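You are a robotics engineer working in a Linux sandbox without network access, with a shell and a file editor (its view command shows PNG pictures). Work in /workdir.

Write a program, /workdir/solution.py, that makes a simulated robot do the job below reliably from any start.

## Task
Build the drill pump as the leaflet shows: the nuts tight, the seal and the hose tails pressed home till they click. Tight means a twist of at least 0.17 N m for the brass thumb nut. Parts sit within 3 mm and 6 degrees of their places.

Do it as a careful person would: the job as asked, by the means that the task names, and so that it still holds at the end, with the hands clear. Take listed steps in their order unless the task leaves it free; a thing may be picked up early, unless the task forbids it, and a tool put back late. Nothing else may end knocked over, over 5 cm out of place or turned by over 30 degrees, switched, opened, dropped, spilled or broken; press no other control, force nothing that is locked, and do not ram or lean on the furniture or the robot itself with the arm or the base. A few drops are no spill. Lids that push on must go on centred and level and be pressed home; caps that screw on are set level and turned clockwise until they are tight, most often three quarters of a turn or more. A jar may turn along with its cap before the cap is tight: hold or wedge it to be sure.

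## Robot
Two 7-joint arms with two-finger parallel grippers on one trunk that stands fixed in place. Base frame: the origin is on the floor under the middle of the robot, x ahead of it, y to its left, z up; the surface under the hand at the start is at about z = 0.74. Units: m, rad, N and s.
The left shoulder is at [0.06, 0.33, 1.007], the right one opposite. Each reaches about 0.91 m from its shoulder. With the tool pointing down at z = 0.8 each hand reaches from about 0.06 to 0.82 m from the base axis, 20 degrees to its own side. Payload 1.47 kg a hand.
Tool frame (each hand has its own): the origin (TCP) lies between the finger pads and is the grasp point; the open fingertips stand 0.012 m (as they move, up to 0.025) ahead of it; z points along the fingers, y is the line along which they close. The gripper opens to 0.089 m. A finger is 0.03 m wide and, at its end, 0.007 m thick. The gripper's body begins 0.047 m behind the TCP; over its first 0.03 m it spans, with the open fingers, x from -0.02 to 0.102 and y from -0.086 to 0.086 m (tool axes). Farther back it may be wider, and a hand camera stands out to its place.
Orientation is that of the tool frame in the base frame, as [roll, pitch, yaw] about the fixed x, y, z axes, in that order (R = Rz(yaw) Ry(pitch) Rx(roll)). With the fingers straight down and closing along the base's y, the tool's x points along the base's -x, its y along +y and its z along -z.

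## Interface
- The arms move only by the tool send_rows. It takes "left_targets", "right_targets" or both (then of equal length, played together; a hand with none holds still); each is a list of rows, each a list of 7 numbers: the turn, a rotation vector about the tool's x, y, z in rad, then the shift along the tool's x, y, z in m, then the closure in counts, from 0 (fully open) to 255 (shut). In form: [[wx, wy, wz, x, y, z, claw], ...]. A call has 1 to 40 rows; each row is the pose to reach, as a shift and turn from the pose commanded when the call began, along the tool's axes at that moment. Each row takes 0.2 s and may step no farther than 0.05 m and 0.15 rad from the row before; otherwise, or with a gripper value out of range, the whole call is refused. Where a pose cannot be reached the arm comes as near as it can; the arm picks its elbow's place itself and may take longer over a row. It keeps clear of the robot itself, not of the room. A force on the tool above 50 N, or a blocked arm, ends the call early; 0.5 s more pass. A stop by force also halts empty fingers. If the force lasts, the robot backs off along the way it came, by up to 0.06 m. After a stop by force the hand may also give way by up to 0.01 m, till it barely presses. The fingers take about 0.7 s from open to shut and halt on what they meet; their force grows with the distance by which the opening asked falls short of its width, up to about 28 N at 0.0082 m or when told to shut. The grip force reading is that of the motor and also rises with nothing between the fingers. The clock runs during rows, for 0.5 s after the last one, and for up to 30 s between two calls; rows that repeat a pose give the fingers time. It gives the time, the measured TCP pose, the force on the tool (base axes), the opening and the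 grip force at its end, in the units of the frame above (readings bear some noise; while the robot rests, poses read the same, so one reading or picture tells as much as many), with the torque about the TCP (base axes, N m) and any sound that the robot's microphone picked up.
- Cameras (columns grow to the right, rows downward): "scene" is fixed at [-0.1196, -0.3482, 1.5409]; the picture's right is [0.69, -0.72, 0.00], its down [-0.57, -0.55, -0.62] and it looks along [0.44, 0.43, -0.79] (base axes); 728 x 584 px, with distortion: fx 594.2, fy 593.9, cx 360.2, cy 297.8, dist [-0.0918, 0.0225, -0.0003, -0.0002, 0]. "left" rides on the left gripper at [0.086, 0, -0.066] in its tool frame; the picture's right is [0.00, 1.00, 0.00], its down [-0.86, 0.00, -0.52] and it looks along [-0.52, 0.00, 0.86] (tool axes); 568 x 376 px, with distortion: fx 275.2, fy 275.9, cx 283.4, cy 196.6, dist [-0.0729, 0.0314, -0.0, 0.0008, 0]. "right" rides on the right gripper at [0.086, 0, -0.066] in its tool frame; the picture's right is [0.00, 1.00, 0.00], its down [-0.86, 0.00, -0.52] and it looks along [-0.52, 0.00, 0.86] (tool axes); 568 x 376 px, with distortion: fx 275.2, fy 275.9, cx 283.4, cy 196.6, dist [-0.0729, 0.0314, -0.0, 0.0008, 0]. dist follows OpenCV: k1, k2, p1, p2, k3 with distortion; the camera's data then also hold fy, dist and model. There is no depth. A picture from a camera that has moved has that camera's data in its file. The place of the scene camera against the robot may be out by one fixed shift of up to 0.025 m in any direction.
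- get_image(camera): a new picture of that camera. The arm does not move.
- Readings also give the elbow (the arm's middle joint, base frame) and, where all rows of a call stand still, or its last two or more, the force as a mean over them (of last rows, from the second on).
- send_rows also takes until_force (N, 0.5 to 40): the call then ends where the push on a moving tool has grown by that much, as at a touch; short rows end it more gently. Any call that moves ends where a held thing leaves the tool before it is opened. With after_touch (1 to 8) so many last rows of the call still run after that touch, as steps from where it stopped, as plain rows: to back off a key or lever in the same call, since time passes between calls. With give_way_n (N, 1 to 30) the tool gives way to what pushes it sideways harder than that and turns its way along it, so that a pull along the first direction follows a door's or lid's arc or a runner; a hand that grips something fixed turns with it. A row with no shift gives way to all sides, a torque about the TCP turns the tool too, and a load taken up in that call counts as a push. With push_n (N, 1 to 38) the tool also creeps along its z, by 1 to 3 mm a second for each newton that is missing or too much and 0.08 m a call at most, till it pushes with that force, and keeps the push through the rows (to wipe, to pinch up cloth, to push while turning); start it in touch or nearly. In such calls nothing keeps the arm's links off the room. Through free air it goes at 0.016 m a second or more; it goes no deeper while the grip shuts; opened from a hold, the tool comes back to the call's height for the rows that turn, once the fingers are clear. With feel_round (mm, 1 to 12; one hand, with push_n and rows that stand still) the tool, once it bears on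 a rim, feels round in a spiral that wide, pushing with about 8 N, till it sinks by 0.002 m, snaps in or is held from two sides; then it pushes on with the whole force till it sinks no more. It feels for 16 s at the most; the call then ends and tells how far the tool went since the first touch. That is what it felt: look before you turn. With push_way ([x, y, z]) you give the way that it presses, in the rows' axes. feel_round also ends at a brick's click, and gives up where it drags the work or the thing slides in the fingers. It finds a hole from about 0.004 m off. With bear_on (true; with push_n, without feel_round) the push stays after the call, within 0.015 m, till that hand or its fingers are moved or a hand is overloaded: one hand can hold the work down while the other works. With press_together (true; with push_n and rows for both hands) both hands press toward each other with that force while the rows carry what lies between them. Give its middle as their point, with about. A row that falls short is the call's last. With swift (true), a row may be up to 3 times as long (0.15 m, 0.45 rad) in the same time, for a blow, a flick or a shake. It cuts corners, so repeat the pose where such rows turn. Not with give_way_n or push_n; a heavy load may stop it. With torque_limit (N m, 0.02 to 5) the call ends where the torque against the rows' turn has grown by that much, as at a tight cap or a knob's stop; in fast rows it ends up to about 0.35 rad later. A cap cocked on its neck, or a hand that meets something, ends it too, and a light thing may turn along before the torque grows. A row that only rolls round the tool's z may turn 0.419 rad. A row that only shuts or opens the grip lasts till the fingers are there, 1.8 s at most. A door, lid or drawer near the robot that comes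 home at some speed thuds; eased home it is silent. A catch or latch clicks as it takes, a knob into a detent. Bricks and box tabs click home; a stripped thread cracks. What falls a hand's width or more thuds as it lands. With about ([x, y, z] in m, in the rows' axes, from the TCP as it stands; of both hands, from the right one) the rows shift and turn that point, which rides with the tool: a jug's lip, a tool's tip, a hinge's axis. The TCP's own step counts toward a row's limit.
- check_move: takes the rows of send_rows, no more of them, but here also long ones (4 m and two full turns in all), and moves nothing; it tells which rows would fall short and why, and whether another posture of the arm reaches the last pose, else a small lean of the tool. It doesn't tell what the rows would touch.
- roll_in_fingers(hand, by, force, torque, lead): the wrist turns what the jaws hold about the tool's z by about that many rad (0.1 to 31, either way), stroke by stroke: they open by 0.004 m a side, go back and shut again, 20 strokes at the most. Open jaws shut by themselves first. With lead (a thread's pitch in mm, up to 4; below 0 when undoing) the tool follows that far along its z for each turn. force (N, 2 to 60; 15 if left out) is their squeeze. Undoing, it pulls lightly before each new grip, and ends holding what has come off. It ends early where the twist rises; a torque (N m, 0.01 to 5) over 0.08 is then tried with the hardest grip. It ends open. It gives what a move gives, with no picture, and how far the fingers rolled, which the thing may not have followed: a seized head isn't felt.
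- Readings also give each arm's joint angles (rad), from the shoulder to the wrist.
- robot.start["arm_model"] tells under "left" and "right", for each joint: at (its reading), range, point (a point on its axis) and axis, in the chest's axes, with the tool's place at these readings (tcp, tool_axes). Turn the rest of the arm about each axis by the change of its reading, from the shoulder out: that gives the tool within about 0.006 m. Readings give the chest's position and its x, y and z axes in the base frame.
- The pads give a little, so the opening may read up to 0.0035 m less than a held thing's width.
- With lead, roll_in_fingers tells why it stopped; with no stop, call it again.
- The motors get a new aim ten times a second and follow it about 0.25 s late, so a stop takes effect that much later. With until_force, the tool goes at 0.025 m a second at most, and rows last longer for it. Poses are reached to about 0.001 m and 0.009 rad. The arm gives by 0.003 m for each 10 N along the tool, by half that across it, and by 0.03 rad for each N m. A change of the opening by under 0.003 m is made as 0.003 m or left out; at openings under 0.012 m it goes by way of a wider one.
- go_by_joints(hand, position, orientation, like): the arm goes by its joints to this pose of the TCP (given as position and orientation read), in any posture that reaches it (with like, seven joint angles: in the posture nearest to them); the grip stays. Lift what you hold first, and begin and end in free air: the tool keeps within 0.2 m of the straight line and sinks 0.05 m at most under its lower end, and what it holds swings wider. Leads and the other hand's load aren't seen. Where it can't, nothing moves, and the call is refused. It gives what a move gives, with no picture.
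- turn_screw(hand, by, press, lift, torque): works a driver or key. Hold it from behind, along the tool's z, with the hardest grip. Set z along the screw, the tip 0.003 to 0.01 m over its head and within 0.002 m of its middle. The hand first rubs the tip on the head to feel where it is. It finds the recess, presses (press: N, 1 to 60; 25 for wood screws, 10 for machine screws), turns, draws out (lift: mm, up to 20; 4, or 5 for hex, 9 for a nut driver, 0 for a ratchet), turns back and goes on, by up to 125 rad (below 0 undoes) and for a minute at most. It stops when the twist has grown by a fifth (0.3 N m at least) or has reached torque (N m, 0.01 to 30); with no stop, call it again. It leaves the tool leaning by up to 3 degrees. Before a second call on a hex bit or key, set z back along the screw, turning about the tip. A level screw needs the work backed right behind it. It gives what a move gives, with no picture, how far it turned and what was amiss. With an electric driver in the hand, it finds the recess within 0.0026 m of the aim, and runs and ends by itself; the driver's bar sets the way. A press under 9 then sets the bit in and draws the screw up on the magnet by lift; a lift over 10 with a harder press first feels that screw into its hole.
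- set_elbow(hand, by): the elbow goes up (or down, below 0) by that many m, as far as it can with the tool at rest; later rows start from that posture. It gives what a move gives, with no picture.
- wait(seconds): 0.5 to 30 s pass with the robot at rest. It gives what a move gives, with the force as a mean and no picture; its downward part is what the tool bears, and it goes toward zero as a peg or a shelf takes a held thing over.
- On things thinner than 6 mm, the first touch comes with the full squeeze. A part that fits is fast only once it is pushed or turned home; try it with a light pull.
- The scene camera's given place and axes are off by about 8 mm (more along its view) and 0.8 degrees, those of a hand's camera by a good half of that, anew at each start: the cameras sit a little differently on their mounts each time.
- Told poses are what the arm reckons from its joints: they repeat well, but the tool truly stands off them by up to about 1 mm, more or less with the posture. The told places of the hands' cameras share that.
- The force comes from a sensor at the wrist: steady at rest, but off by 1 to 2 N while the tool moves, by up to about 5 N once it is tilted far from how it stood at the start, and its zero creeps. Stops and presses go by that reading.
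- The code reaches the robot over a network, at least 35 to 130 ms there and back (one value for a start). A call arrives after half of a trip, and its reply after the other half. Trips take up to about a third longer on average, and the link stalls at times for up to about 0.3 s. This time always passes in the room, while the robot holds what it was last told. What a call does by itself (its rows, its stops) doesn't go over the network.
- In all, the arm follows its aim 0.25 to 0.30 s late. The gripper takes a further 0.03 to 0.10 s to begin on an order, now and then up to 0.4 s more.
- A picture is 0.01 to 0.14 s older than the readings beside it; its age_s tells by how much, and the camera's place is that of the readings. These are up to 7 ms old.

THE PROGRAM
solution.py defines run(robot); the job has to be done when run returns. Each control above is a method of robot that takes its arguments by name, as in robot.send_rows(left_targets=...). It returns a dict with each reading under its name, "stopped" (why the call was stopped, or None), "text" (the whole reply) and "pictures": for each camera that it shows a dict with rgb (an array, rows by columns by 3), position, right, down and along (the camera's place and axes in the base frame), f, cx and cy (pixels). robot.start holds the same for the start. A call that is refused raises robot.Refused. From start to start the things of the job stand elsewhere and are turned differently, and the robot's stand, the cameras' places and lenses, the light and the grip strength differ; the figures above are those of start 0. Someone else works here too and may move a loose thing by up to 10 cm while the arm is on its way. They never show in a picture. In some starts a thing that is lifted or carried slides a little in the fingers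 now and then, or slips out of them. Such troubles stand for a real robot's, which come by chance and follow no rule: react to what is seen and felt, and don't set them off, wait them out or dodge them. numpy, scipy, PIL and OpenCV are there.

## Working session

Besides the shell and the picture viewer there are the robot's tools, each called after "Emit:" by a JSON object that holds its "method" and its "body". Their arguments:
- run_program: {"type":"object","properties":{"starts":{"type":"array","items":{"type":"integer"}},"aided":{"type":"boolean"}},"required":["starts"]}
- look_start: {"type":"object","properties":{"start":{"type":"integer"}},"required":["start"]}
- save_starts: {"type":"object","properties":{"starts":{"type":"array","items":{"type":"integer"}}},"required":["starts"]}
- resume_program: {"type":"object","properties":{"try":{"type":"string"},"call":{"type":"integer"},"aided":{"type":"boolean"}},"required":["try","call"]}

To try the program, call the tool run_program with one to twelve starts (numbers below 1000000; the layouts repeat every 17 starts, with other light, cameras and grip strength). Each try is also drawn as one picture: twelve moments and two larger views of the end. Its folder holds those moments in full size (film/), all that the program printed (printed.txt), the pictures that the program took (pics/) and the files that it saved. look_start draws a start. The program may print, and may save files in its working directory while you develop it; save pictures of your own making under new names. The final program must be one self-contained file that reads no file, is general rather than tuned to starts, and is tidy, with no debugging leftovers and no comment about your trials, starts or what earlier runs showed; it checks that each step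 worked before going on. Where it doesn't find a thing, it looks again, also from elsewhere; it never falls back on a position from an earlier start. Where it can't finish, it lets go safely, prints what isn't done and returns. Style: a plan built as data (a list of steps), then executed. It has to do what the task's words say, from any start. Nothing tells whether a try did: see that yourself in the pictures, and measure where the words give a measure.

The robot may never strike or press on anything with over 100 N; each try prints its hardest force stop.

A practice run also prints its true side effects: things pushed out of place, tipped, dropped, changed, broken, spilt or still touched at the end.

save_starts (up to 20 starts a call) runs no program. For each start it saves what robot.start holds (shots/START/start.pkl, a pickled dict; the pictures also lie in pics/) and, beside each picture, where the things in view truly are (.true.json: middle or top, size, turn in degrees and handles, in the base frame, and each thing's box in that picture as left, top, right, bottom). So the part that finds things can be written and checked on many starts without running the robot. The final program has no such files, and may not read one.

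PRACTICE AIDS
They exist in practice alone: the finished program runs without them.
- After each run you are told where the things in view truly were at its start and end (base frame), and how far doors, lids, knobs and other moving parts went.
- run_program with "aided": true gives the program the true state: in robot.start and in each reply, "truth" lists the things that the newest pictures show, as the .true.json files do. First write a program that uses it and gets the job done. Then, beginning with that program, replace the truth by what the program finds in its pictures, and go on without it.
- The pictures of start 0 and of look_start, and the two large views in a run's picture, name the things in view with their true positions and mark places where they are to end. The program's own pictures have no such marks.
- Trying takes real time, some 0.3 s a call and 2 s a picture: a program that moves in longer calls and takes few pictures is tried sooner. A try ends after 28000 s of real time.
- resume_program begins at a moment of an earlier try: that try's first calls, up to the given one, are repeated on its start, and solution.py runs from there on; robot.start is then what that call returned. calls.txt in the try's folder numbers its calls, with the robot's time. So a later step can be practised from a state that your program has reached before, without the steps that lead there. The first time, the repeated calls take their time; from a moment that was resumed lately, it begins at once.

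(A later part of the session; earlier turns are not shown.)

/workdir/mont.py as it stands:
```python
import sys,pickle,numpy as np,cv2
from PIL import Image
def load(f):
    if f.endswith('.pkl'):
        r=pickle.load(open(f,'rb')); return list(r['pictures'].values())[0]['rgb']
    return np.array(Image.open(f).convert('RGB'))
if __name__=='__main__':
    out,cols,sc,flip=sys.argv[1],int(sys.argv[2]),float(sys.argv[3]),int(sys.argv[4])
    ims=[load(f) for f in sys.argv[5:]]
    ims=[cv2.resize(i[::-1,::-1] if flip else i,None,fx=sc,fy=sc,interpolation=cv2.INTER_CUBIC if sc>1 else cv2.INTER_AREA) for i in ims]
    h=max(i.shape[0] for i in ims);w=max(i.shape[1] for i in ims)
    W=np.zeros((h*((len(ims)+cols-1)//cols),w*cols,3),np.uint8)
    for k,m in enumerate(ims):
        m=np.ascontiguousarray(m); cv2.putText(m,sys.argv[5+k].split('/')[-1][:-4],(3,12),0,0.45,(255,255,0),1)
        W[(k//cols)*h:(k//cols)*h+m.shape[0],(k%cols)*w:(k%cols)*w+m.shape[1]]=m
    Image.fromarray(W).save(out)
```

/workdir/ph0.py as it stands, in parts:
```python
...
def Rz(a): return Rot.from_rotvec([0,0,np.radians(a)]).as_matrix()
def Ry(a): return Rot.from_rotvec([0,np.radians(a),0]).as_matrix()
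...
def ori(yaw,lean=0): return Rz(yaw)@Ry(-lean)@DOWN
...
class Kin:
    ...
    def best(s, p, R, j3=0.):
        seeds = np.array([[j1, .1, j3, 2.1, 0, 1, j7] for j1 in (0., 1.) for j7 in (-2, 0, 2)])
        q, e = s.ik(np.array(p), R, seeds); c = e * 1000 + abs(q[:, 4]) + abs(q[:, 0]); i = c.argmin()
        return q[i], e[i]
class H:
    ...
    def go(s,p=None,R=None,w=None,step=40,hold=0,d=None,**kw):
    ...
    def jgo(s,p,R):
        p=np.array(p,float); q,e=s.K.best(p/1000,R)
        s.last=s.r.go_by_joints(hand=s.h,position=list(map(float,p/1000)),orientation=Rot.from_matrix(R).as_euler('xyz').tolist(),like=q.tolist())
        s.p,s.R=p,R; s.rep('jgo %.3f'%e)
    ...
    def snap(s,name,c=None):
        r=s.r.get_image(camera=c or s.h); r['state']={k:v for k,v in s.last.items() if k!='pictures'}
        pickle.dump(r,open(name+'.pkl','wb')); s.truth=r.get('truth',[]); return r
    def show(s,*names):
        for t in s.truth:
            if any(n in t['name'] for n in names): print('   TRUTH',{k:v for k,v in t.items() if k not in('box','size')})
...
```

```bash
cd /workdir; cat runs/010_start0/printed.txt | cut -c1-320; tail -3 runs/010_start0/calls.txt; python3 mont.py v/a.png 3 1 0 runs/010_start0/{s6,t1,t2,t3,t4,sc}.pkl
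```

```text
l go at [425.5  20.1 858.8] err [ 0.5 -0.7  0. ] [0. 0. 0.] F [0.6, -0.5, -0.3] T [0.06, 0.09, 0.0] w 0.0168 0.0 t 383.5 [] {}
l go{'until_force': 4} at [425.5  19.9 849. ] err [ 0.5 -0.9  5.2] [0. 0. 0.] F [0.3, -0.1, 0.9] T [0.04, 0.06, 0.01] w 0.0168 0.0 t 384.9 ["stopped in row 1 (left hand): the force on the tool changed by as much as was asked; the commanded pose now lies on the row's line, as far along as the tool got"] {}
l go{'until_force': 35} at [425.6  17.7 847.4] err [ 0.1 -2.2 14.4] [-0. -3. -4.] F [-8.2, 5.1, 28.5] T [0.4, 0.5, 0.05] w 0.0195 3.5 t 386.9 ['heard: snap'] {'heard': 'snap'}
t_joint angles: [0.883, 0.159, 0.038, 2.431, -0.375, 1.033, 2.768]
right_elbow: [0.1208, -0.2532, 1.2879]
left joints allow a turn about the tool's z of: [3.84, -2.443]
chest position: [-0.0006, 0.0002, 1.0069]
chest axes: [[1.0, 0.0, 0.0006], [0.0, 1.0, -0.0001], [-0.0006, 0.0001, 1.0]]
heard: snap
l go at [425.   20.8 892.8] err [ -0.6   3.1 -14.6] [ 1.  2. -4.] F [0.4, -0.5, 0.1] T [0.08, 0.06, 0.0] w 0.0165 0.0 t 387.9 ['stopped in row 2 (left hand): the held thing left the tool; the commanded pose is now the measured one'] {}
   TRUTH {'name': 'shaft seal', 'centre': [0.425, 0.021, 0.816], 'yaw': 73.0, 'tilt': 0, 'foot_top_z': [0.81, 0.823]}
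l jgo 0.000 at [ 299.6  450.3 1000.2] err [-0.4  0.3  0.2] [-2.  4.  1.] F [0.6, -0.3, -0.1] T [0.04, 0.08, -0.01] w 0.0165 0.1 t 390.4 [] {}
r go at [ 294.8 -123.9  849.4] err [-0.2 -0.5  1.2] [ 6. -0.  0.] F [0.0, 0.5, 0.8] T [0.02, -0.01, 0.02] w 0.0888 0.0 t 391.5 [] {}
r go at [ 299.3 -150.8  839.2] err [-0.1  0.   0.5] [-3.  0.  0.] F [-0.2, 0.5, 0.4] T [-0.03, -0.03, 0.04] w 0.034 0.0 t 392.9 [] {}
   TRUTH {'name': 'hose tail', 'centre': [0.537, -0.069, 0.764], 'yaw': 107.0, 'tilt': 90, 'foot_top_z': [0.747, 0.782]}
   TRUTH {'name': 'hose tail', 'centre': [0.295, -0.163, 0.765], 'yaw': 160.0, 'tilt': 90, 'foot_top_z': [0.748, 0.781]}
r go{'until_force': 4} at [ 292.  -170.4  782.6] err [-0.4 -0.3  0.3] [-4.  3.  1.] F [0.1, 0.6, 0.5] T [-0.03, 0.01, 0.02] w 0.034 0.0 t 396.2 [] {}
r go at [ 291.9 -170.5  782.7] err [-0.5 -0.4  0.4] [ 2. -2.  0.] F [0.0, 0.5, 0.5] T [-0.01, -0.01, 0.02] w 0.0132 27.8 t 397.3 [] {}
r go at [ 292.4 -170.8  912.1] err [-0.  -0.7 -0.2] [ 0. -2.  0.] F [0.0, 0.8, 0.0] T [-0.07, 0.0, 0.01] w 0.0132 28.1 t 398.7 [] {}
   TRUTH {'name': 'hose tail', 'centre': [0.537, -0.069, 0.764], 'yaw': 107.0, 'tilt': 90, 'foot_top_z': [0.747, 0.782]}
   TRUTH {'name': 'hose tail', 'centre': [0.297, -0.157, 0.895], 'yaw': 152.0, 'tilt': 88, 'foot_top_z': [0.879, 0.911]}
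0 [ 0.94 -0.    0.34] [ 1.26  0.78  0.    2.44 -1.86  1.94 -2.93] 0.039
20 [0.88 0.32 0.34] [ 1.09  0.77  0.    2.65 -2.3   2.12  2.93] 0.129
40 [0.72 0.6  0.34] [ 0.53  0.78  0.    2.75  2.92  2.31 -2.93] 0.089
60 [0.47 0.81 0.34] [ 0.12  0.77  0.    2.59  2.14  2.04 -2.93] 0.121
80 [0.16 0.93 0.34] [0.01 0.79 0.   2.36 1.75 1.92 2.93] 0.058
100 [-0.16  0.93  0.34] [ 0.    0.88  0.    2.07  1.47  1.95 -2.93] 0.003
120 [-0.47  0.81  0.34] [ 0.05  1.02  0.    1.73  1.26  2.07 -2.75] 0.0
140 [-0.72  0.6   0.34] [ 0.12  1.22  0.    1.31  1.12  2.27 -2.56] 0.0
160 [-0.88  0.32  0.34] [ 0.21  1.56  0.    0.68  1.15  2.56 -2.27] 0.0
180 [-0.94  0.    0.34] [ 0.29  1.72  0.    0.37  1.1   2.87 -2.16] 0.064
200 [-0.88 -0.32  0.34] [ 0.49  1.8   0.    0.07  0.4   2.99 -2.78] 0.11
220 [-0.72 -0.6   0.34] [ 0.67  1.49  0.    0.64 -0.03  2.82  2.93] 0.119
240 [-0.47 -0.81  0.34] [ 0.86  1.81  0.    0.07 -0.59  2.99  2.6 ] 0.105
260 [-0.16 -0.93  0.34] [ 1.    1.52  0.    0.68 -0.92  2.69  2.41] 0.042
280 [ 0.16 -0.93  0.34] [ 1.1   1.42  0.    0.93 -1.1   2.46  2.4 ] 0.0
300 [ 0.47 -0.81  0.34] [ 1.19  1.15  0.    1.46 -1.16  2.2   2.62] 0.0
320 [ 0.72 -0.6   0.34] [ 1.26  0.97  0.    1.84 -1.32  2.02  2.81] 0.0
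340 [ 0.88 -0.32  0.34] [ 1.29  0.85  0.    2.17 -1.55  1.93  2.93] 0.022
Traceback (most recent call last):
  File "solution.py", line 86, in run
    X=best[1]; R.jgo(X[:3,3]+[0,0,30],X[:3,:3]); R.go(X[:3,3]-[0,0,15]); R.snap('t3'); R.show('tail','body'); R.snap('sc','scene')
               ~~~~~^^^^^^^^^^^^^^^^^^^^^^^^^^^
  File "solution.py", line 60, in jgo
    s.last=s.r.go_by_joints(hand=s.h,position=list(map(float,p/1000)),orientation=Rot.from_matrix(R).as_euler('xyz').tolist(),like=q.tolist())
           ~~~~~~~~~~~~~~~~^^^^^^^^^^^^^^^^^^^^^^^^^^^^^^^^^^^^^^^^^^^^^^^^^^^^^^^^^^^^^^^^^^^^^^^^^^^^^^^^^^^^^^^^^^^^^^^^^^^^^^^^^^^^^^^^^^^
Refused: it found no way there; nothing moved
158 397.3 s send_rows
159 398.7 s send_rows
160 398.9 s get_imageTraceback (most recent call last):
  File "/workdir/mont.py", line 9, in <module>
    ims=[load(f) for f in sys.argv[5:]]
         ~~~~^^^
  File "/workdir/mont.py", line 5, in load
    r=pickle.load(open(f,'rb')); return list(r['pictures'].values())[0]['rgb']
                  ~~~~^^^^^^^^
FileNotFoundError: [Errno 2] No such file or directory: 'runs/010_start0/t3.pkl'
```

View /workdir/v/a.png

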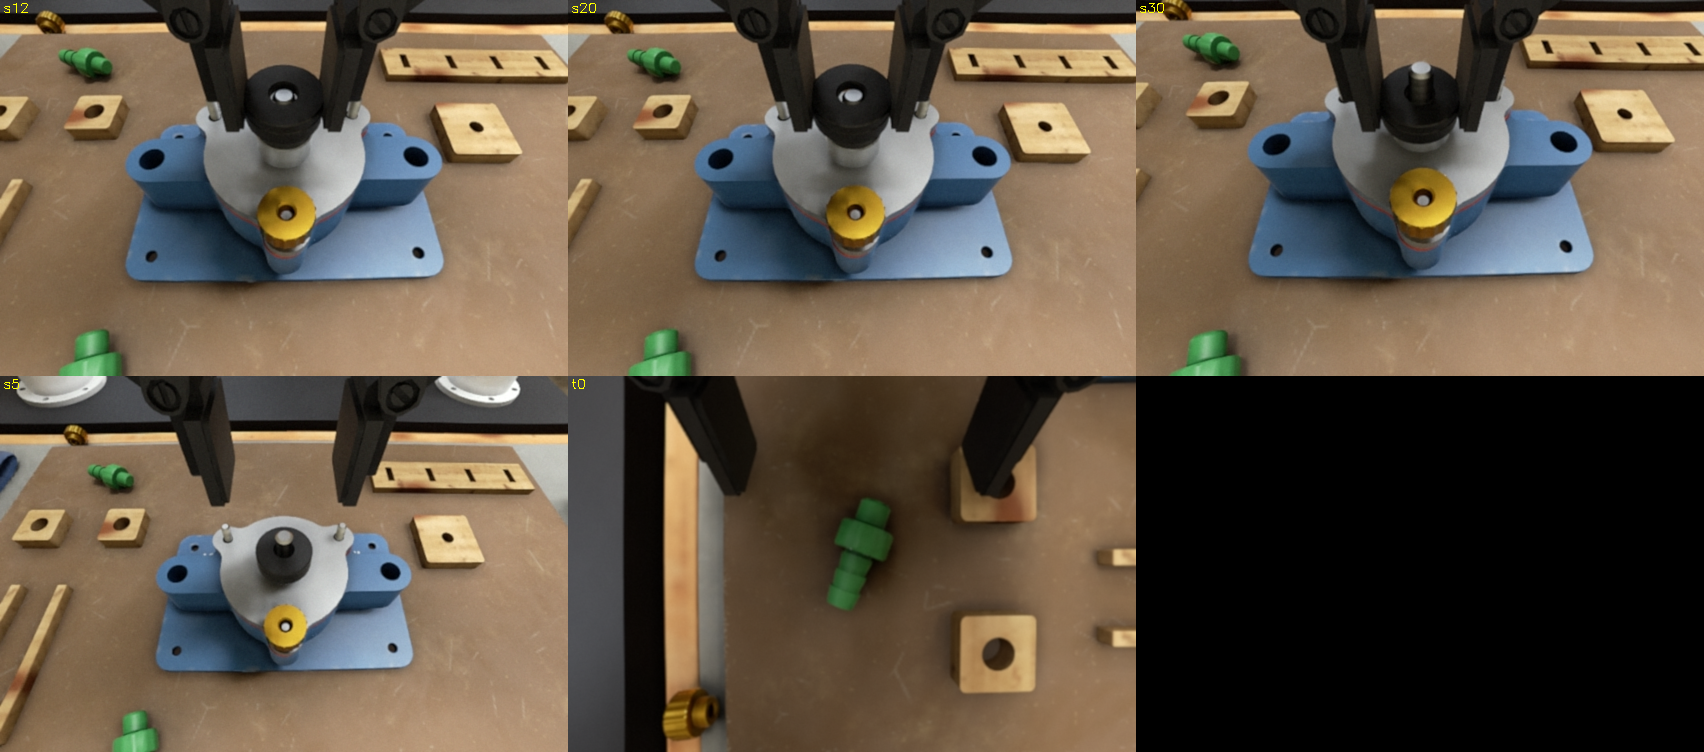

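```bash
cd /workdir && cat > tG.py <<'E'
def M(p,R):
    m=np.eye(4); m[:3,:3]=R; m[:3,3]=p; return m
def run(robot):
    L=H(robot,'left'); R=H(robot,'right'); B=np.array([425,20.8,752.])
    t0=time.time()
    a=Rz(-110)@[1,0,0]; T=M(np.array([295,-163,764.3])-25*a,Rz(-110)@Ry(90))
    o=ori(70,-20); tc=np.array([295,-163,752+7.1])+16*a; G=M(tc-24.7*o[:,2],o); g=np.linalg.inv(T)@G
    P=B+[1,-76,40]
    X=M(P+[0,0,20],Rz(120))@g
    R.jgo(X[:3,3]+[0,0,30],X[:3,:3]); R.go(X[:3,3]-[0,0,15]); R.snap('t3'); R.show('tail','body'); R.snap('sc','scene')
    t=[t['centre'] for t in R.truth if 'tail' in t['name'] and t['centre'][2]>.8][0]
    R.go(d=np.r_[P[:2]-np.array(t[:2])*1000,0]); R.snap('t3b'); R.show('tail')
    R.go(d=[0,0,-18],until_force=4); R.snap('t4'); R.show('tail','body')
    R.go(hold=2,push_n=8,feel_round=3,push_way=list(R.R.T@[0,0,-1])); print(R.last['text'][-400:]); R.snap('t5'); R.show('tail','body')
    print(time.time()-t0)
E
cat ph0.py tG.py > solution.py
```

```text
(no output)
```

Emit:
{"method": "resume_program", "body": {"try": "runs/010_start0", "call": 160, "aided": true}}

```text
start 0: the program crashed; ended at 399 s after 1 calls; force stops 0; side effects: vp tail1 is still touched; picture: runs/011_start0/film.png
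truly, at the start (base frame, m): pump rotor middle [0.277, -0.025, 0.791], turned 117.0 degrees; pump vane middle [0.29, 0.27, 0.764], turned 0.0 degrees; pump vane middle [0.29, 0.225, 0.764], turned 0.0 degrees; pump vane middle [0.29, 0.18, 0.764], turned 0.0 degrees; pump vane middle [0.29, 0.135, 0.764], turned 0.0 degrees; pump gasket middle [0.477, -0.185, 0.763], turned -90.0 degrees; pump cover middle [0.541, 0.209, 0.763], turned 65.0 degrees; brass thumb nut middle [0.54, -0.031, 0.761], turned 85.0 degrees; brass thumb nut middle [0.581, 0.014, 0.751], turned 97.0 degrees; brass thumb nut middle [0.209, -0.246, 0.751], turned 98.0 degrees; shaft seal middle [0.554, 0.09, 0.758], turned 69.0 degrees; hose tail middle [0.541, -0.075, 0.764], turned 17.0 degrees; hose tail middle [0.298, -0.172, 0.764], turned -110.0 degrees; pump body middle [0.426, 0.02, 0.784], turned -90.0 degrees; pump parts board middle [0.39, 0.02, 0.753], turned -90.0 degrees; chalk reel middle [0.495, -0.366, 0.794], turned -78.0 degrees
truly, at the end (base frame, m): pump rotor middle [0.425, 0.02, 0.798], turned 90.0 degrees; pump gasket middle [0.432, 0.021, 0.794], turned -90.0 degrees; pump cover middle [0.422, 0.027, 0.806], turned 31.0 degrees; brass thumb nut middle [0.471, 0.021, 0.811], turned 67.0 degrees; brass thumb nut middle [0.209, -0.246, 0.751], turned 98.0 degrees; shaft seal middle [0.425, 0.021, 0.816], turned 73.0 degrees; hose tail middle [0.537, -0.069, 0.764], turned 107.0 degrees; hose tail middle [0.297, -0.157, 0.895], turned 152.0 degrees; earplug box middle [0.375, -0.365, 0.791], turned -98.0 degrees; blue work t-shirt middle [0.449, 0.457, 0.79], its own corners (two of the hem, then the upper outer ends) [[0.406, 0.358, 0.746], [0.424, 0.39, 0.745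], [0.489, 0.36, 0.774], [0.474, 0.36, 0.748]], the middle of its top edge [0.47, 0.516, 0.822], 12% lying open; pump parts board middle [0.39, 0.02, 0.753], turned -90.0 degrees; pump body middle [0.426, 0.021, 0.784], turned -89.0 degrees; grey laundry tub middle [0.455, 0.46, 0.782], turned -90.0 degrees; chalk reel middle [0.495, -0.366, 0.794], turned -78.0 degrees; folded blue work t-shirt middle [0.404, -0.449, 0.769], turned -89.0 degrees; folded blue work t-shirt middle [0.421, -0.444, 0.749], turned -91.0 degrees
Traceback (most recent call last):
  File "solution.py", line 80, in run
    R.jgo(X[:3,3]+[0,0,30],X[:3,:3]); R.go(X[:3,3]-[0,0,15]); R.snap('t3'); R.show('tail','body'); R.snap('sc','scene')
    ~~~~~^^^^^^^^^^^^^^^^^^^^^^^^^^^
  File "solution.py", line 60, in jgo
    s.last=s.r.go_by_joints(hand=s.h,position=list(map(float,p/1000)),orientation=Rot.from_matrix(R).as_euler('xyz').tolist(),like=q.tolist())
           ~~~~~~~~~~~~~~~~^^^^^^^^^^^^^^^^^^^^^^^^^^^^^^^^^^^^^^^^^^^^^^^^^^^^^^^^^^^^^^^^^^^^^^^^^^^^^^^^^^^^^^^^^^^^^^^^^^^^^^^^^^^^^^^^^^^
Refused: it found no way there; nothing moved
```

```bash
cd /workdir; cat runs/011_start0/printed.txt | cut -c1-420; tail -3 runs/011_start0/calls.txt; python3 mont.py v/a.png 3 1 0 runs/010_start0/{t1,t2}.pkl runs/011_start0/{t3,t4,t5,sc}.pkl
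```

```text
Traceback (most recent call last):
  File "solution.py", line 80, in run
    R.jgo(X[:3,3]+[0,0,30],X[:3,:3]); R.go(X[:3,3]-[0,0,15]); R.snap('t3'); R.show('tail','body'); R.snap('sc','scene')
    ~~~~~^^^^^^^^^^^^^^^^^^^^^^^^^^^
  File "solution.py", line 60, in jgo
    s.last=s.r.go_by_joints(hand=s.h,position=list(map(float,p/1000)),orientation=Rot.from_matrix(R).as_euler('xyz').tolist(),like=q.tolist())
           ~~~~~~~~~~~~~~~~^^^^^^^^^^^^^^^^^^^^^^^^^^^^^^^^^^^^^^^^^^^^^^^^^^^^^^^^^^^^^^^^^^^^^^^^^^^^^^^^^^^^^^^^^^^^^^^^^^^^^^^^^^^^^^^^^^^
Refused: it found no way there; nothing moved
158 397.3 s send_rows
159 398.7 s send_rows
160 398.9 s get_imageTraceback (most recent call last):
  File "/workdir/mont.py", line 9, in <module>
    ims=[load(f) for f in sys.argv[5:]]
         ~~~~^^^
  File "/workdir/mont.py", line 5, in load
    r=pickle.load(open(f,'rb')); return list(r['pictures'].values())[0]['rgb']
                  ~~~~^^^^^^^^
FileNotFoundError: [Errno 2] No such file or directory: 'runs/011_start0/t3.pkl'
```

View /workdir/v/a.png

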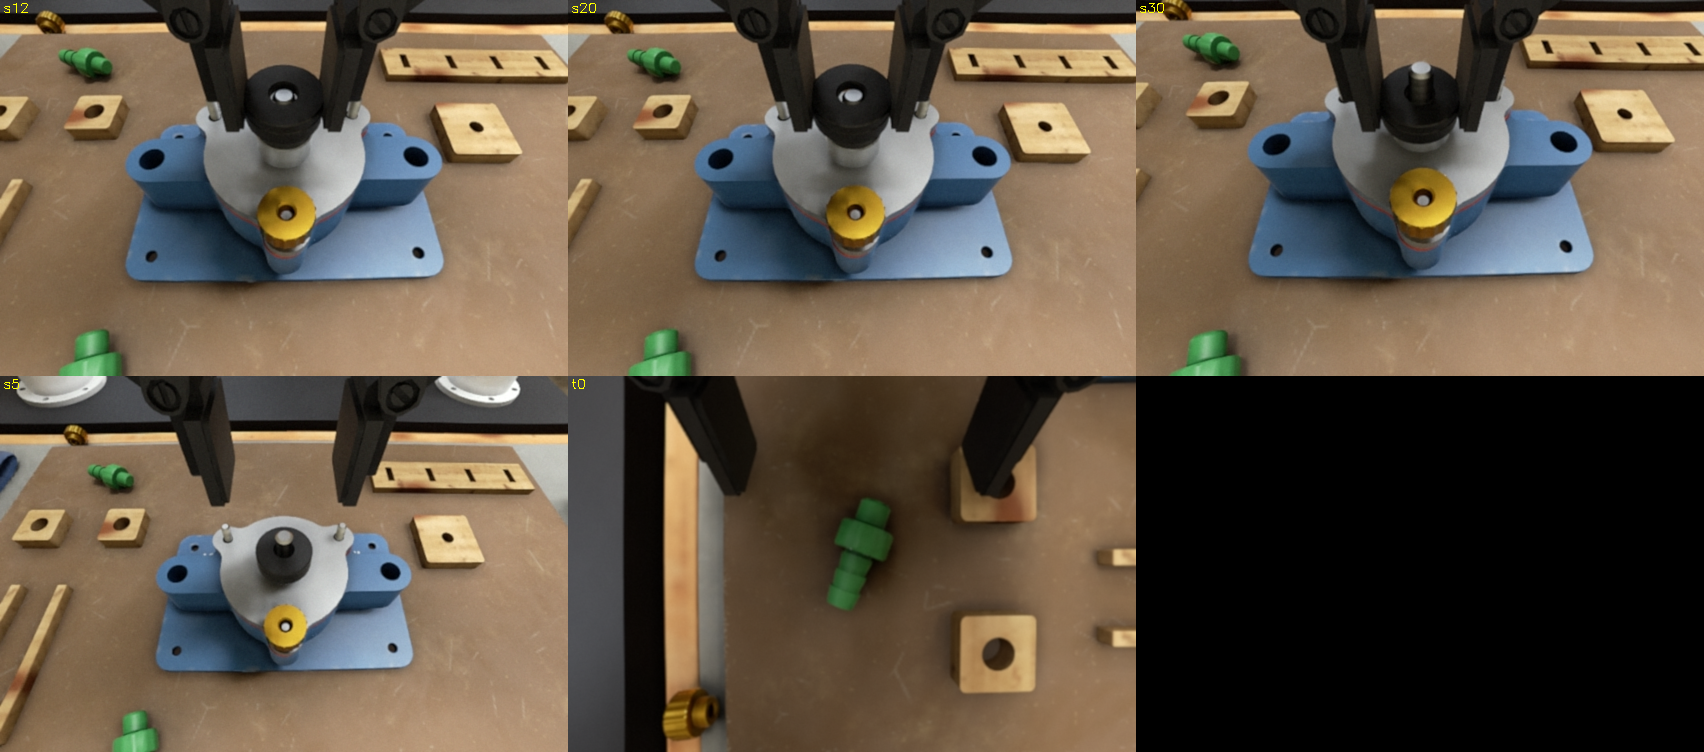

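```bash
cd /workdir && rm v/a.png; python3 - <<'E'
s=open('tG.py').read()
s=s.replace("R.jgo(X[:3,3]+[0,0,30],X[:3,:3]);","R.jgo(X[:3,3]+[0,0,120],ori(120)); R.jgo(X[:3,3]+[0,0,30],X[:3,:3]);")
open('tG.py','w').write(s)
E
cat ph0.py tG.py > solution.py
```

```text
(no output)
```

Emit:
{"method": "resume_program", "body": {"try": "runs/010_start0", "call": 160, "aided": true}}

```text
start 0: the program crashed; ended at 401 s after 2 calls; force stops 0; side effects: vp tail1 is still touched; picture: runs/012_start0/film.png
truly, at the start (base frame, m): pump rotor middle [0.277, -0.025, 0.791], turned 117.0 degrees; pump vane middle [0.29, 0.27, 0.764], turned 0.0 degrees; pump vane middle [0.29, 0.225, 0.764], turned 0.0 degrees; pump vane middle [0.29, 0.18, 0.764], turned 0.0 degrees; pump vane middle [0.29, 0.135, 0.764], turned 0.0 degrees; pump gasket middle [0.477, -0.185, 0.763], turned -90.0 degrees; pump cover middle [0.541, 0.209, 0.763], turned 65.0 degrees; brass thumb nut middle [0.54, -0.031, 0.761], turned 85.0 degrees; brass thumb nut middle [0.581, 0.014, 0.751], turned 97.0 degrees; brass thumb nut middle [0.209, -0.246, 0.751], turned 98.0 degrees; shaft seal middle [0.554, 0.09, 0.758], turned 69.0 degrees; hose tail middle [0.541, -0.075, 0.764], turned 17.0 degrees; hose tail middle [0.298, -0.172, 0.764], turned -110.0 degrees; pump body middle [0.426, 0.02, 0.784], turned -90.0 degrees; pump parts board middle [0.39, 0.02, 0.753], turned -90.0 degrees; chalk reel middle [0.495, -0.366, 0.794], turned -78.0 degrees
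truly, at the end (base frame, m): pump rotor middle [0.425, 0.02, 0.798], turned 90.0 degrees; pump gasket middle [0.432, 0.021, 0.794], turned -90.0 degrees; pump cover middle [0.422, 0.027, 0.806], turned 31.0 degrees; brass thumb nut middle [0.471, 0.021, 0.811], turned 67.0 degrees; brass thumb nut middle [0.581, 0.014, 0.751], turned 97.0 degrees; brass thumb nut middle [0.209, -0.246, 0.751], turned 98.0 degrees; shaft seal middle [0.425, 0.021, 0.816], turned 73.0 degrees; hose tail middle [0.537, -0.069, 0.764], turned 107.0 degrees; hose tail middle [0.425, -0.054, 0.953], turned -101.0 degrees; pump body middle [0.426, 0.021, 0.784], turned -89.0 degrees; pump parts board middle [0.39, 0.02, 0.753], turned -90.0 degrees; blue work t-shirt middle [0.449, 0.457, 0.79], its own corners (two of the hem, then the upper outer ends) [[0.406, 0.358, 0.746], [0.424, 0.39, 0.745], [0.489, 0.36, 0.774], [0.474, 0.36, 0.748]], the middle of its top edge [0.47, 0.516, 0.822], 12% lying open; grey laundry tub middle [0.455, 0.46, 0.782], turned -90.0 degrees; chalk reel middle [0.495, -0.366, 0.794], turned -78.0 degrees; earplug box middle [0.375, -0.365, 0.791], turned -98.0 degrees; drill pump leaflet middle [0.758, 0.007, 0.873], turned -97.0 degrees
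r jgo 0.000 at [434.7 -70.8 964.3] err [-0.3 -0.  -0.3] [-4. -3.  0.] F [-0.2, 0.3, 0.0] T [-0.03, -0.04, 0.01] w 0.0132 27.8 t 401.0 [] {}
Traceback (most recent call last):
  File "solution.py", line 80, in run
    R.jgo(X[:3,3]+[0,0,120],ori(120)); R.jgo(X[:3,3]+[0,0,30],X[:3,:3]); R.go(X[:3,3]-[0,0,15]); R.snap('t3'); R.show('tail','body'); R.snap('sc','scene')
                                       ~~~~~^^^^^^^^^^^^^^^^^^^^^^^^^^^
  File "solution.py", line 60, in jgo
    s.last=s.r.go_by_joints(hand=s.h,position=list(map(float,p/1000)),orientation=Rot.from_matrix(R).as_euler('xyz').tolist(),like=q.tolist())
           ~~~~~~~~~~~~~~~~^^^^^^^^^^^^^^^^^^^^^^^^^^^^^^^^^^^^^^^^^^^^^^^^^^^^^^^^^^^^^^^^^^^^^^^^^^^^^^^^^^^^^^^^^^^^^^^^^^^^^^^^^^^^^^^^^^^
Refused: it found no way there; nothing moved
```

```bash
cd /workdir; cat runs/012_start0/printed.txt | cut -c1-420; tail -3 runs/012_start0/calls.txt; python3 mont.py v/a.png 3 1 0 runs/010_start0/{t1,t2}.pkl runs/012_start0/{t3,t4,t5,sc}.pkl
```

```text
r jgo 0.000 at [434.7 -70.8 964.3] err [-0.3 -0.  -0.3] [-4. -3.  0.] F [-0.2, 0.3, 0.0] T [-0.03, -0.04, 0.01] w 0.0132 27.8 t 401.0 [] {}
Traceback (most recent call last):
  File "solution.py", line 80, in run
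    R.jgo(X[:3,3]+[0,0,120],ori(120)); R.jgo(X[:3,3]+[0,0,30],X[:3,:3]); R.go(X[:3,3]-[0,0,15]); R.snap('t3'); R.show('tail','body'); R.snap('sc','scene')
                                       ~~~~~^^^^^^^^^^^^^^^^^^^^^^^^^^^
  File "solution.py", line 60, in jgo
    s.last=s.r.go_by_joints(hand=s.h,position=list(map(float,p/1000)),orientation=Rot.from_matrix(R).as_euler('xyz').tolist(),like=q.tolist())
           ~~~~~~~~~~~~~~~~^^^^^^^^^^^^^^^^^^^^^^^^^^^^^^^^^^^^^^^^^^^^^^^^^^^^^^^^^^^^^^^^^^^^^^^^^^^^^^^^^^^^^^^^^^^^^^^^^^^^^^^^^^^^^^^^^^^
Refused: it found no way there; nothing moved
159 398.7 s send_rows
160 398.9 s get_image
161 401.0 s go_by_jointsTraceback (most recent call last):
  File "/workdir/mont.py", line 9, in <module>
    ims=[load(f) for f in sys.argv[5:]]
         ~~~~^^^
  File "/workdir/mont.py", line 5, in load
    r=pickle.load(open(f,'rb')); return list(r['pictures'].values())[0]['rgb']
                  ~~~~^^^^^^^^
FileNotFoundError: [Errno 2] No such file or directory: 'runs/012_start0/t3.pkl'
```

```bash
cd /workdir && cat > tH.py <<'E'
def run(robot):
    R=H(robot,'right'); B=np.array([425,20.8,752.])
    t0=time.time()
    def chk(p,o):
        dd=R.R.T@(np.array(p)-R.p); v=Rot.from_matrix(R.R.T@o).as_rotvec()
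        r=robot.check_move(right_targets=[[*map(float,v),*map(float,dd/1000),255]]); return r['text']
    for lean in (40,55,70):
        o=ori(120,lean); p=R.p-[0,0,90]; q,e=R.K.best(p/1000,o); print(lean,np.round(o[:,2],2),np.round(q,2),round(e,3),chk(p,o))
    for lean in (40,55,70):
      for yaw in (120,):
        o=ori(yaw,lean); p=R.p
        try: R.jgo(p,o); print(R.last['right_joint angles'])
        except robot.Refused as x: print(lean,x)
    R.snap('sc','scene')
    R.go(R=ori(120,70)); print(R.last['right_joint angles']); R.go(d=[0,0,-60]); print(R.last['right_joint angles']); R.snap('sc2','scene')
    print(time.time()-t0)
E
cat ph0.py tH.py > solution.py
```

```text
(no output)
```

Emit:
{"method": "resume_program", "body": {"try": "runs/012_start0", "call": 161, "aided": true}}

```text
start 0: the program ran to its end; ended at 408 s after 10 calls; force stops 0; side effects: vp tail1 is still touched; picture: runs/013_start0/film.png
truly, at the start (base frame, m): pump rotor middle [0.277, -0.025, 0.791], turned 117.0 degrees; pump vane middle [0.29, 0.27, 0.764], turned 0.0 degrees; pump vane middle [0.29, 0.225, 0.764], turned 0.0 degrees; pump vane middle [0.29, 0.18, 0.764], turned 0.0 degrees; pump vane middle [0.29, 0.135, 0.764], turned 0.0 degrees; pump gasket middle [0.477, -0.185, 0.763], turned -90.0 degrees; pump cover middle [0.541, 0.209, 0.763], turned 65.0 degrees; brass thumb nut middle [0.54, -0.031, 0.761], turned 85.0 degrees; brass thumb nut middle [0.581, 0.014, 0.751], turned 97.0 degrees; brass thumb nut middle [0.209, -0.246, 0.751], turned 98.0 degrees; shaft seal middle [0.554, 0.09, 0.758], turned 69.0 degrees; hose tail middle [0.541, -0.075, 0.764], turned 17.0 degrees; hose tail middle [0.298, -0.172, 0.764],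 turned -110.0 degrees; pump body middle [0.426, 0.02, 0.784], turned -90.0 degrees; pump parts board middle [0.39, 0.02, 0.753], turned -90.0 degrees; chalk reel middle [0.495, -0.366, 0.794], turned -78.0 degrees
truly, at the end (base frame, m): pump rotor middle [0.425, 0.02, 0.798], turned 90.0 degrees; pump gasket middle [0.432, 0.021, 0.794], turned -90.0 degrees; pump cover middle [0.422, 0.027, 0.806], turned 31.0 degrees; brass thumb nut middle [0.471, 0.021, 0.811], turned 67.0 degrees; brass thumb nut middle [0.581, 0.014, 0.751], turned 97.0 degrees; brass thumb nut middle [0.209, -0.246, 0.751], turned 98.0 degrees; shaft seal middle [0.425, 0.021, 0.816], turned 73.0 degrees; hose tail middle [0.537, -0.069, 0.764], turned 107.0 degrees; hose tail middle [0.425, -0.054, 0.919], turned -74.0 degrees; pump body middle [0.426, 0.021, 0.784], turned -89.0 degrees; pump parts board middle [0.39, 0.02, 0.753], turned -90.0 degrees; blue work t-shirt middle [0.449, 0.457, 0.79], its own corners (two of the hem, then the upper outer ends) [[0.406, 0.358, 0.746], [0.424, 0.39, 0.745], [0.489, 0.36, 0.774], [0.474, 0.36, 0.748]], the middle of its top edge [0.47, 0.516, 0.822], 12% lying open; grey laundry tub middle [0.455, 0.46, 0.782], turned -90.0 degrees; chalk reel middle [0.495, -0.366, 0.794], turned -78.0 degrees; earplug box middle [0.375, -0.365, 0.791], turned -98.0 degrees; drill pump leaflet middle [0.758, 0.007, 0.873], turned -97.0 degrees
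40 [-0.32  0.56 -0.77] [0.31 0.2  0.   2.17 0.78 1.1  0.88] 0.0 every row is in reach
55 [-0.41  0.71 -0.57] [0.21 0.32 0.   2.1  0.94 1.3  0.71] 0.0 every row is in reach
70 [-0.47  0.81 -0.34] [0.13 0.47 0.   2.03 1.05 1.52 0.59] 0.0 every row is in reach
r jgo 0.000 at [435.1 -70.6 964.1] err [0.4 0.1 0. ] [ 0. -3. -2.] F [0.0, 0.9, -0.1] T [-0.08, -0.01, 0.05] w 0.0132 27.5 t 403.1 [] {}
[0.494, 0.056, -0.204, 2.08, 0.721, 1.283, 1.025]
r jgo 0.000 at [434.6 -70.7 963.7] err [-0.1  0.  -0.4] [ 5. -1.  1.] F [-0.3, 1.0, 0.3] T [-0.11, -0.07, 0.02] w 0.0132 27.9 t 404.3 [] {}
[0.197, 0.159, -0.009, 2.054, 0.899, 1.445, 0.864]
r jgo 0.000 at [434.8 -70.6 964. ] err [ 0.1  0.1 -0.1] [-3. -2.  3.] F [0.5, 1.0, -0.2] T [0.0, 0.01, 0.12] w 0.0132 28.3 t 405.4 [] {}
[0.127, 0.286, -0.016, 2.018, 1.038, 1.623, 0.747]
r go at [434.7 -70.6 963.9] err [ 0.   0.1 -0.2] [-4. -1.  3.] F [0.3, 0.9, -0.4] T [0.03, 0.02, 0.09] w 0.0132 28.3 t 406.4 [] {}
[0.127, 0.286, -0.016, 2.018, 1.038, 1.621, 0.749]
r go at [434.3 -70.1 904.2] err [-0.4  0.6  0.1] [3. 1. 2.] F [0.4, 1.1, -0.1] T [-0.01, -0.01, 0.11] w 0.0132 27.5 t 407.5 [] {}
[0.129, 0.405, -0.009, 2.032, 1.047, 1.555, 0.637]
6.715864419937134
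```

```bash
cd /workdir; cat runs/013_start0/printed.txt | cut -c1-620; tail -3 runs/013_start0/calls.txt; python3 mont.py v/a.png 2 1 0 runs/010_start0/{t1,t2}.pkl runs/013_start0/{sc,sc2}.pkl
```

```text
40 [-0.32  0.56 -0.77] [0.31 0.2  0.   2.17 0.78 1.1  0.88] 0.0 every row is in reach
55 [-0.41  0.71 -0.57] [0.21 0.32 0.   2.1  0.94 1.3  0.71] 0.0 every row is in reach
70 [-0.47  0.81 -0.34] [0.13 0.47 0.   2.03 1.05 1.52 0.59] 0.0 every row is in reach
r jgo 0.000 at [435.1 -70.6 964.1] err [0.4 0.1 0. ] [ 0. -3. -2.] F [0.0, 0.9, -0.1] T [-0.08, -0.01, 0.05] w 0.0132 27.5 t 403.1 [] {}
[0.494, 0.056, -0.204, 2.08, 0.721, 1.283, 1.025]
r jgo 0.000 at [434.6 -70.7 963.7] err [-0.1  0.  -0.4] [ 5. -1.  1.] F [-0.3, 1.0, 0.3] T [-0.11, -0.07, 0.02] w 0.0132 27.9 t 404.3 [] {}
[0.197, 0.159, -0.009, 2.054, 0.899, 1.445, 0.864]
r jgo 0.000 at [434.8 -70.6 964. ] err [ 0.1  0.1 -0.1] [-3. -2.  3.] F [0.5, 1.0, -0.2] T [0.0, 0.01, 0.12] w 0.0132 28.3 t 405.4 [] {}
[0.127, 0.286, -0.016, 2.018, 1.038, 1.623, 0.747]
r go at [434.7 -70.6 963.9] err [ 0.   0.1 -0.2] [-4. -1.  3.] F [0.3, 0.9, -0.4] T [0.03, 0.02, 0.09] w 0.0132 28.3 t 406.4 [] {}
[0.127, 0.286, -0.016, 2.018, 1.038, 1.621, 0.749]
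r go at [434.3 -70.1 904.2] err [-0.4  0.6  0.1] [3. 1. 2.] F [0.4, 1.1, -0.1] T [-0.01, -0.01, 0.11] w 0.0132 27.5 t 407.5 [] {}
[0.129, 0.405, -0.009, 2.032, 1.047, 1.555, 0.637]
6.715864419937134
169 406.4 s send_rows
170 407.5 s send_rows
171 407.6 s get_image
```

```bash
cd /workdir && sed -n '148,160p' runs/010_start0/calls.txt; cat > tG.py <<'E'
def M(p,R):
    m=np.eye(4); m[:3,:3]=R; m[:3,3]=p; return m
def run(robot):
    L=H(robot,'left'); R=H(robot,'right'); B=np.array([425,20.8,752.])
    t0=time.time()
    a=Rz(-110)@[1,0,0]; T=M(np.array([295,-163,764.3])-25*a,Rz(-110)@Ry(90))
    o=ori(250,-30); tc=np.array([295,-163,752+9.5])+15*a; G=M(tc-24.7*o[:,2],o); g=np.linalg.inv(T)@G
    R.go(d=[0,0,60]); R.jgo(G[:3,3]-70*o[:,2],o); R.go(w=34); R.snap('t1'); R.show('tail'); R.go(G[:3,3],until_force=4); R.go(w=0); R.go(d=[0,0,150]); R.snap('t2'); R.show('tail')
    P=B+[1,-76,40]
    X=M(P+[0,0,20],Rz(60))@g; print(X)
    R.jgo(X[:3,3]+[0,0,50],X[:3,:3]); R.go(X[:3,3]-[0,0,15]); R.snap('t3'); R.show('tail','body'); R.snap('sc','scene')
    t=[t['centre'] for t in R.truth if 'tail' in t['name'] and t['centre'][2]>.8][0]
    R.go(d=np.r_[P[:2]-np.array(t[:2])*1000,0]); R.snap('t3b'); R.show('tail')
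    R.go(d=[0,0,-18],until_force=4); R.snap('t4'); R.show('tail','body')
    R.go(hold=2,push_n=8,feel_round=3,push_way=list(R.R.T@[0,0,-1])); print(R.last['text'][-400:]); R.snap('t5'); R.show('tail','body')
    print(time.time()-t0)
E
cat ph0.py tG.py > solution.py
```

```text
148 383.5 s send_rows
149 384.9 s send_rows
150 386.9 s send_rows
151 387.9 s send_rows
152 388.1 s get_image
153 390.4 s go_by_joints
154 391.5 s send_rows
155 392.9 s send_rows
156 393.1 s get_image
157 396.2 s send_rows
158 397.3 s send_rows
159 398.7 s send_rows
160 398.9 s get_image
```

Emit:
{"method": "resume_program", "body": {"try": "runs/010_start0", "call": 153, "aided": true}}

```text
start 0: the program crashed; ended at 392 s after 2 calls; force stops 0; side effects: none; picture: runs/014_start0/film.png
truly, at the start (base frame, m): pump rotor middle [0.277, -0.025, 0.791], turned 117.0 degrees; pump vane middle [0.29, 0.27, 0.764], turned 0.0 degrees; pump vane middle [0.29, 0.225, 0.764], turned 0.0 degrees; pump vane middle [0.29, 0.18, 0.764], turned 0.0 degrees; pump vane middle [0.29, 0.135, 0.764], turned 0.0 degrees; pump gasket middle [0.477, -0.185, 0.763], turned -90.0 degrees; pump cover middle [0.541, 0.209, 0.763], turned 65.0 degrees; brass thumb nut middle [0.54, -0.031, 0.761], turned 85.0 degrees; brass thumb nut middle [0.581, 0.014, 0.751], turned 97.0 degrees; brass thumb nut middle [0.209, -0.246, 0.751], turned 98.0 degrees; shaft seal middle [0.554, 0.09, 0.758], turned 69.0 degrees; hose tail middle [0.541, -0.075, 0.764], turned 17.0 degrees; hose tail middle [0.298, -0.172, 0.764], turned -110.0 degrees; pump body middle [0.426, 0.02, 0.784], turned -90.0 degrees; pump parts board middle [0.39, 0.02, 0.753], turned -90.0 degrees; chalk reel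 middle [0.495, -0.366, 0.794], turned -78.0 degrees
truly, at the end (base frame, m): pump rotor middle [0.425, 0.02, 0.798], turned 90.0 degrees; pump gasket middle [0.432, 0.021, 0.794], turned -90.0 degrees; pump cover middle [0.422, 0.027, 0.806], turned 31.0 degrees; brass thumb nut middle [0.471, 0.021, 0.811], turned 67.0 degrees; brass thumb nut middle [0.209, -0.246, 0.751], turned 98.0 degrees; shaft seal middle [0.425, 0.021, 0.816], turned 73.0 degrees; hose tail middle [0.537, -0.069, 0.764], turned 107.0 degrees; hose tail middle [0.295, -0.163, 0.765], turned 160.0 degrees; pump parts board middle [0.39, 0.02, 0.753], turned -90.0 degrees; pump body middle [0.426, 0.021, 0.784], turned -89.0 degrees; blue work t-shirt middle [0.449, 0.457, 0.79], its own corners (two of the hem, then the upper outer ends) [[0.406, 0.358, 0.746], [0.424, 0.39, 0.745], [0.489, 0.36, 0.774], [0.474, 0.36, 0.748]], the middle of its top edge [0.47, 0.516, 0.822], 12% lying open; earplug box middle [0.375, -0.365, 0.791], turned -98.0 degrees; grey laundry tub middle [0.455, 0.46, 0.782], turned -90.0 degrees; chalk reel middle [0.495, -0.366, 0.794], turned -78.0 degrees; folded blue work t-shirt middle [0.404, -0.449, 0.769], turned -89.0 degrees; folded blue work t-shirt middle [0.421, -0.444, 0.749], turned -91.0 degrees
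r go at [ 294.1 -123.3  849.5] err [-0.7  0.3  1. ] [ 4. -2.  1.] F [-0.1, 0.5, 0.8] T [0.02, -0.01, 0.02] w 0.0888 0.1 t 391.5 [] {}
Traceback (most recent call last):
  File "solution.py", line 78, in run
    R.go(d=[0,0,60]); R.jgo(G[:3,3]-70*o[:,2],o); R.go(w=34); R.snap('t1'); R.show('tail'); R.go(G[:3,3],until_force=4); R.go(w=0); R.go(d=[0,0,150]); R.snap('t2'); R.show('tail')
                      ~~~~~^^^^^^^^^^^^^^^^^^^^^
  File "solution.py", line 60, in jgo
    s.last=s.r.go_by_joints(hand=s.h,position=list(map(float,p/1000)),orientation=Rot.from_matrix(R).as_euler('xyz').tolist(),like=q.tolist())
           ~~~~~~~~~~~~~~~~^^^^^^^^^^^^^^^^^^^^^^^^^^^^^^^^^^^^^^^^^^^^^^^^^^^^^^^^^^^^^^^^^^^^^^^^^^^^^^^^^^^^^^^^^^^^^^^^^^^^^^^^^^^^^^^^^^^
Refused: it found no way there; nothing moved
```

```bash
cd /workdir; cat runs/014_start0/printed.txt | cut -c1-420; tail -3 runs/014_start0/calls.txt; python3 mont.py v/a.png 3 1 0 runs/014_start0/{t1,t2,t3,t4,t5,sc}.pkl
```

```text
r go at [ 294.1 -123.3  849.5] err [-0.7  0.3  1. ] [ 4. -2.  1.] F [-0.1, 0.5, 0.8] T [0.02, -0.01, 0.02] w 0.0888 0.1 t 391.5 [] {}
Traceback (most recent call last):
  File "solution.py", line 78, in run
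    R.go(d=[0,0,60]); R.jgo(G[:3,3]-70*o[:,2],o); R.go(w=34); R.snap('t1'); R.show('tail'); R.go(G[:3,3],until_force=4); R.go(w=0); R.go(d=[0,0,150]); R.snap('t2'); R.show('tail')
                      ~~~~~^^^^^^^^^^^^^^^^^^^^^
  File "solution.py", line 60, in jgo
    s.last=s.r.go_by_joints(hand=s.h,position=list(map(float,p/1000)),orientation=Rot.from_matrix(R).as_euler('xyz').tolist(),like=q.tolist())
           ~~~~~~~~~~~~~~~~^^^^^^^^^^^^^^^^^^^^^^^^^^^^^^^^^^^^^^^^^^^^^^^^^^^^^^^^^^^^^^^^^^^^^^^^^^^^^^^^^^^^^^^^^^^^^^^^^^^^^^^^^^^^^^^^^^^
Refused: it found no way there; nothing moved
152 388.1 s get_image
153 390.4 s go_by_joints
154 391.5 s send_rowsTraceback (most recent call last):
  File "/workdir/mont.py", line 9, in <module>
    ims=[load(f) for f in sys.argv[5:]]
         ~~~~^^^
  File "/workdir/mont.py", line 5, in load
    r=pickle.load(open(f,'rb')); return list(r['pictures'].values())[0]['rgb']
                  ~~~~^^^^^^^^
FileNotFoundError: [Errno 2] No such file or directory: 'runs/014_start0/t1.pkl'
```

View /workdir/v/a.png

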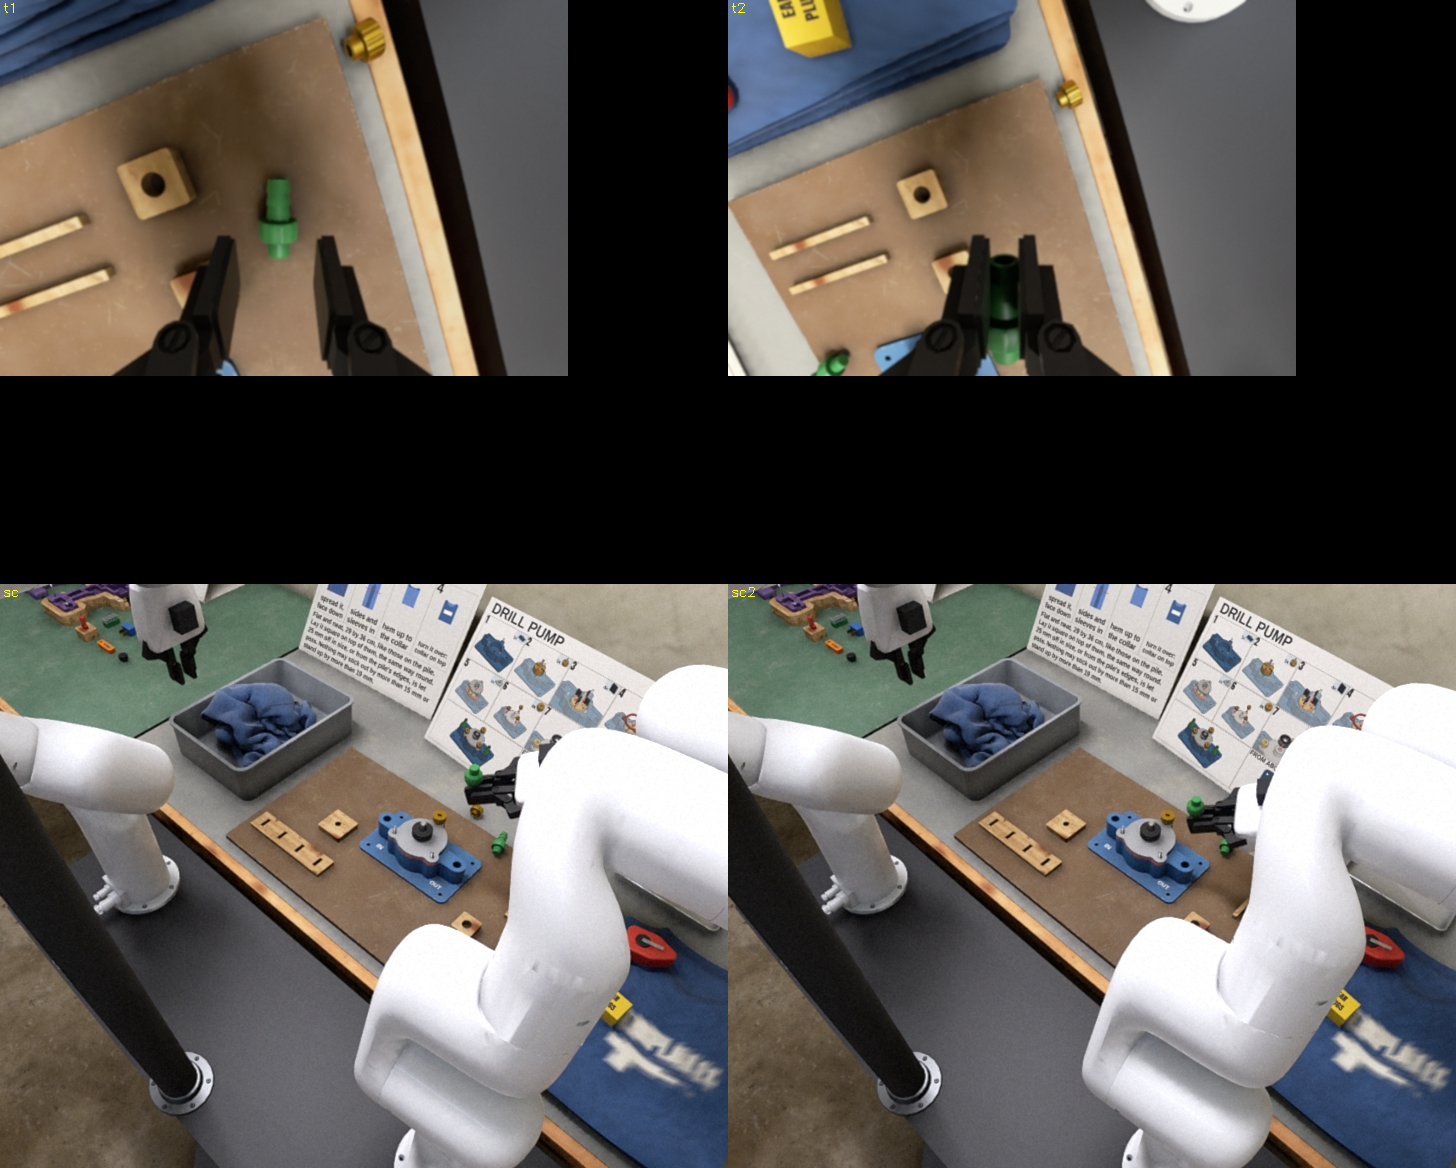

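```bash
cd /workdir && cat > tH.py <<'E'
def run(robot):
    R=H(robot,'right'); L=H(robot,'left')
    t0=time.time(); L.jgo([300,500,1000],ori(270)); R.jgo([450,-150,950],ori(200))
    rng=np.random.default_rng(0); out=[]
    for k in range(500):
        p=rng.uniform([200,-330,790],[720,250,900]); 
        if k%2: p[:2]=rng.uniform([200,-330],[450,50])
        yaw=rng.uniform(0,360); lean=rng.uniform(-75,65); o=ori(yaw,lean)
        dd=R.R.T@(np.array(p)-R.p); v=Rot.from_matrix(R.R.T@o).as_rotvec()
        r=robot.check_move(right_targets=[[*map(float,v),*map(float,dd/1000),255]]); out.append((p,yaw,lean,r))
        if time.time()-t0>400: break
    pickle.dump(out,open('reach.pkl','wb'))
    print(time.time()-t0,len(out))
E
cat ph0.py tH.py > solution.py
```

```text
(no output)
```

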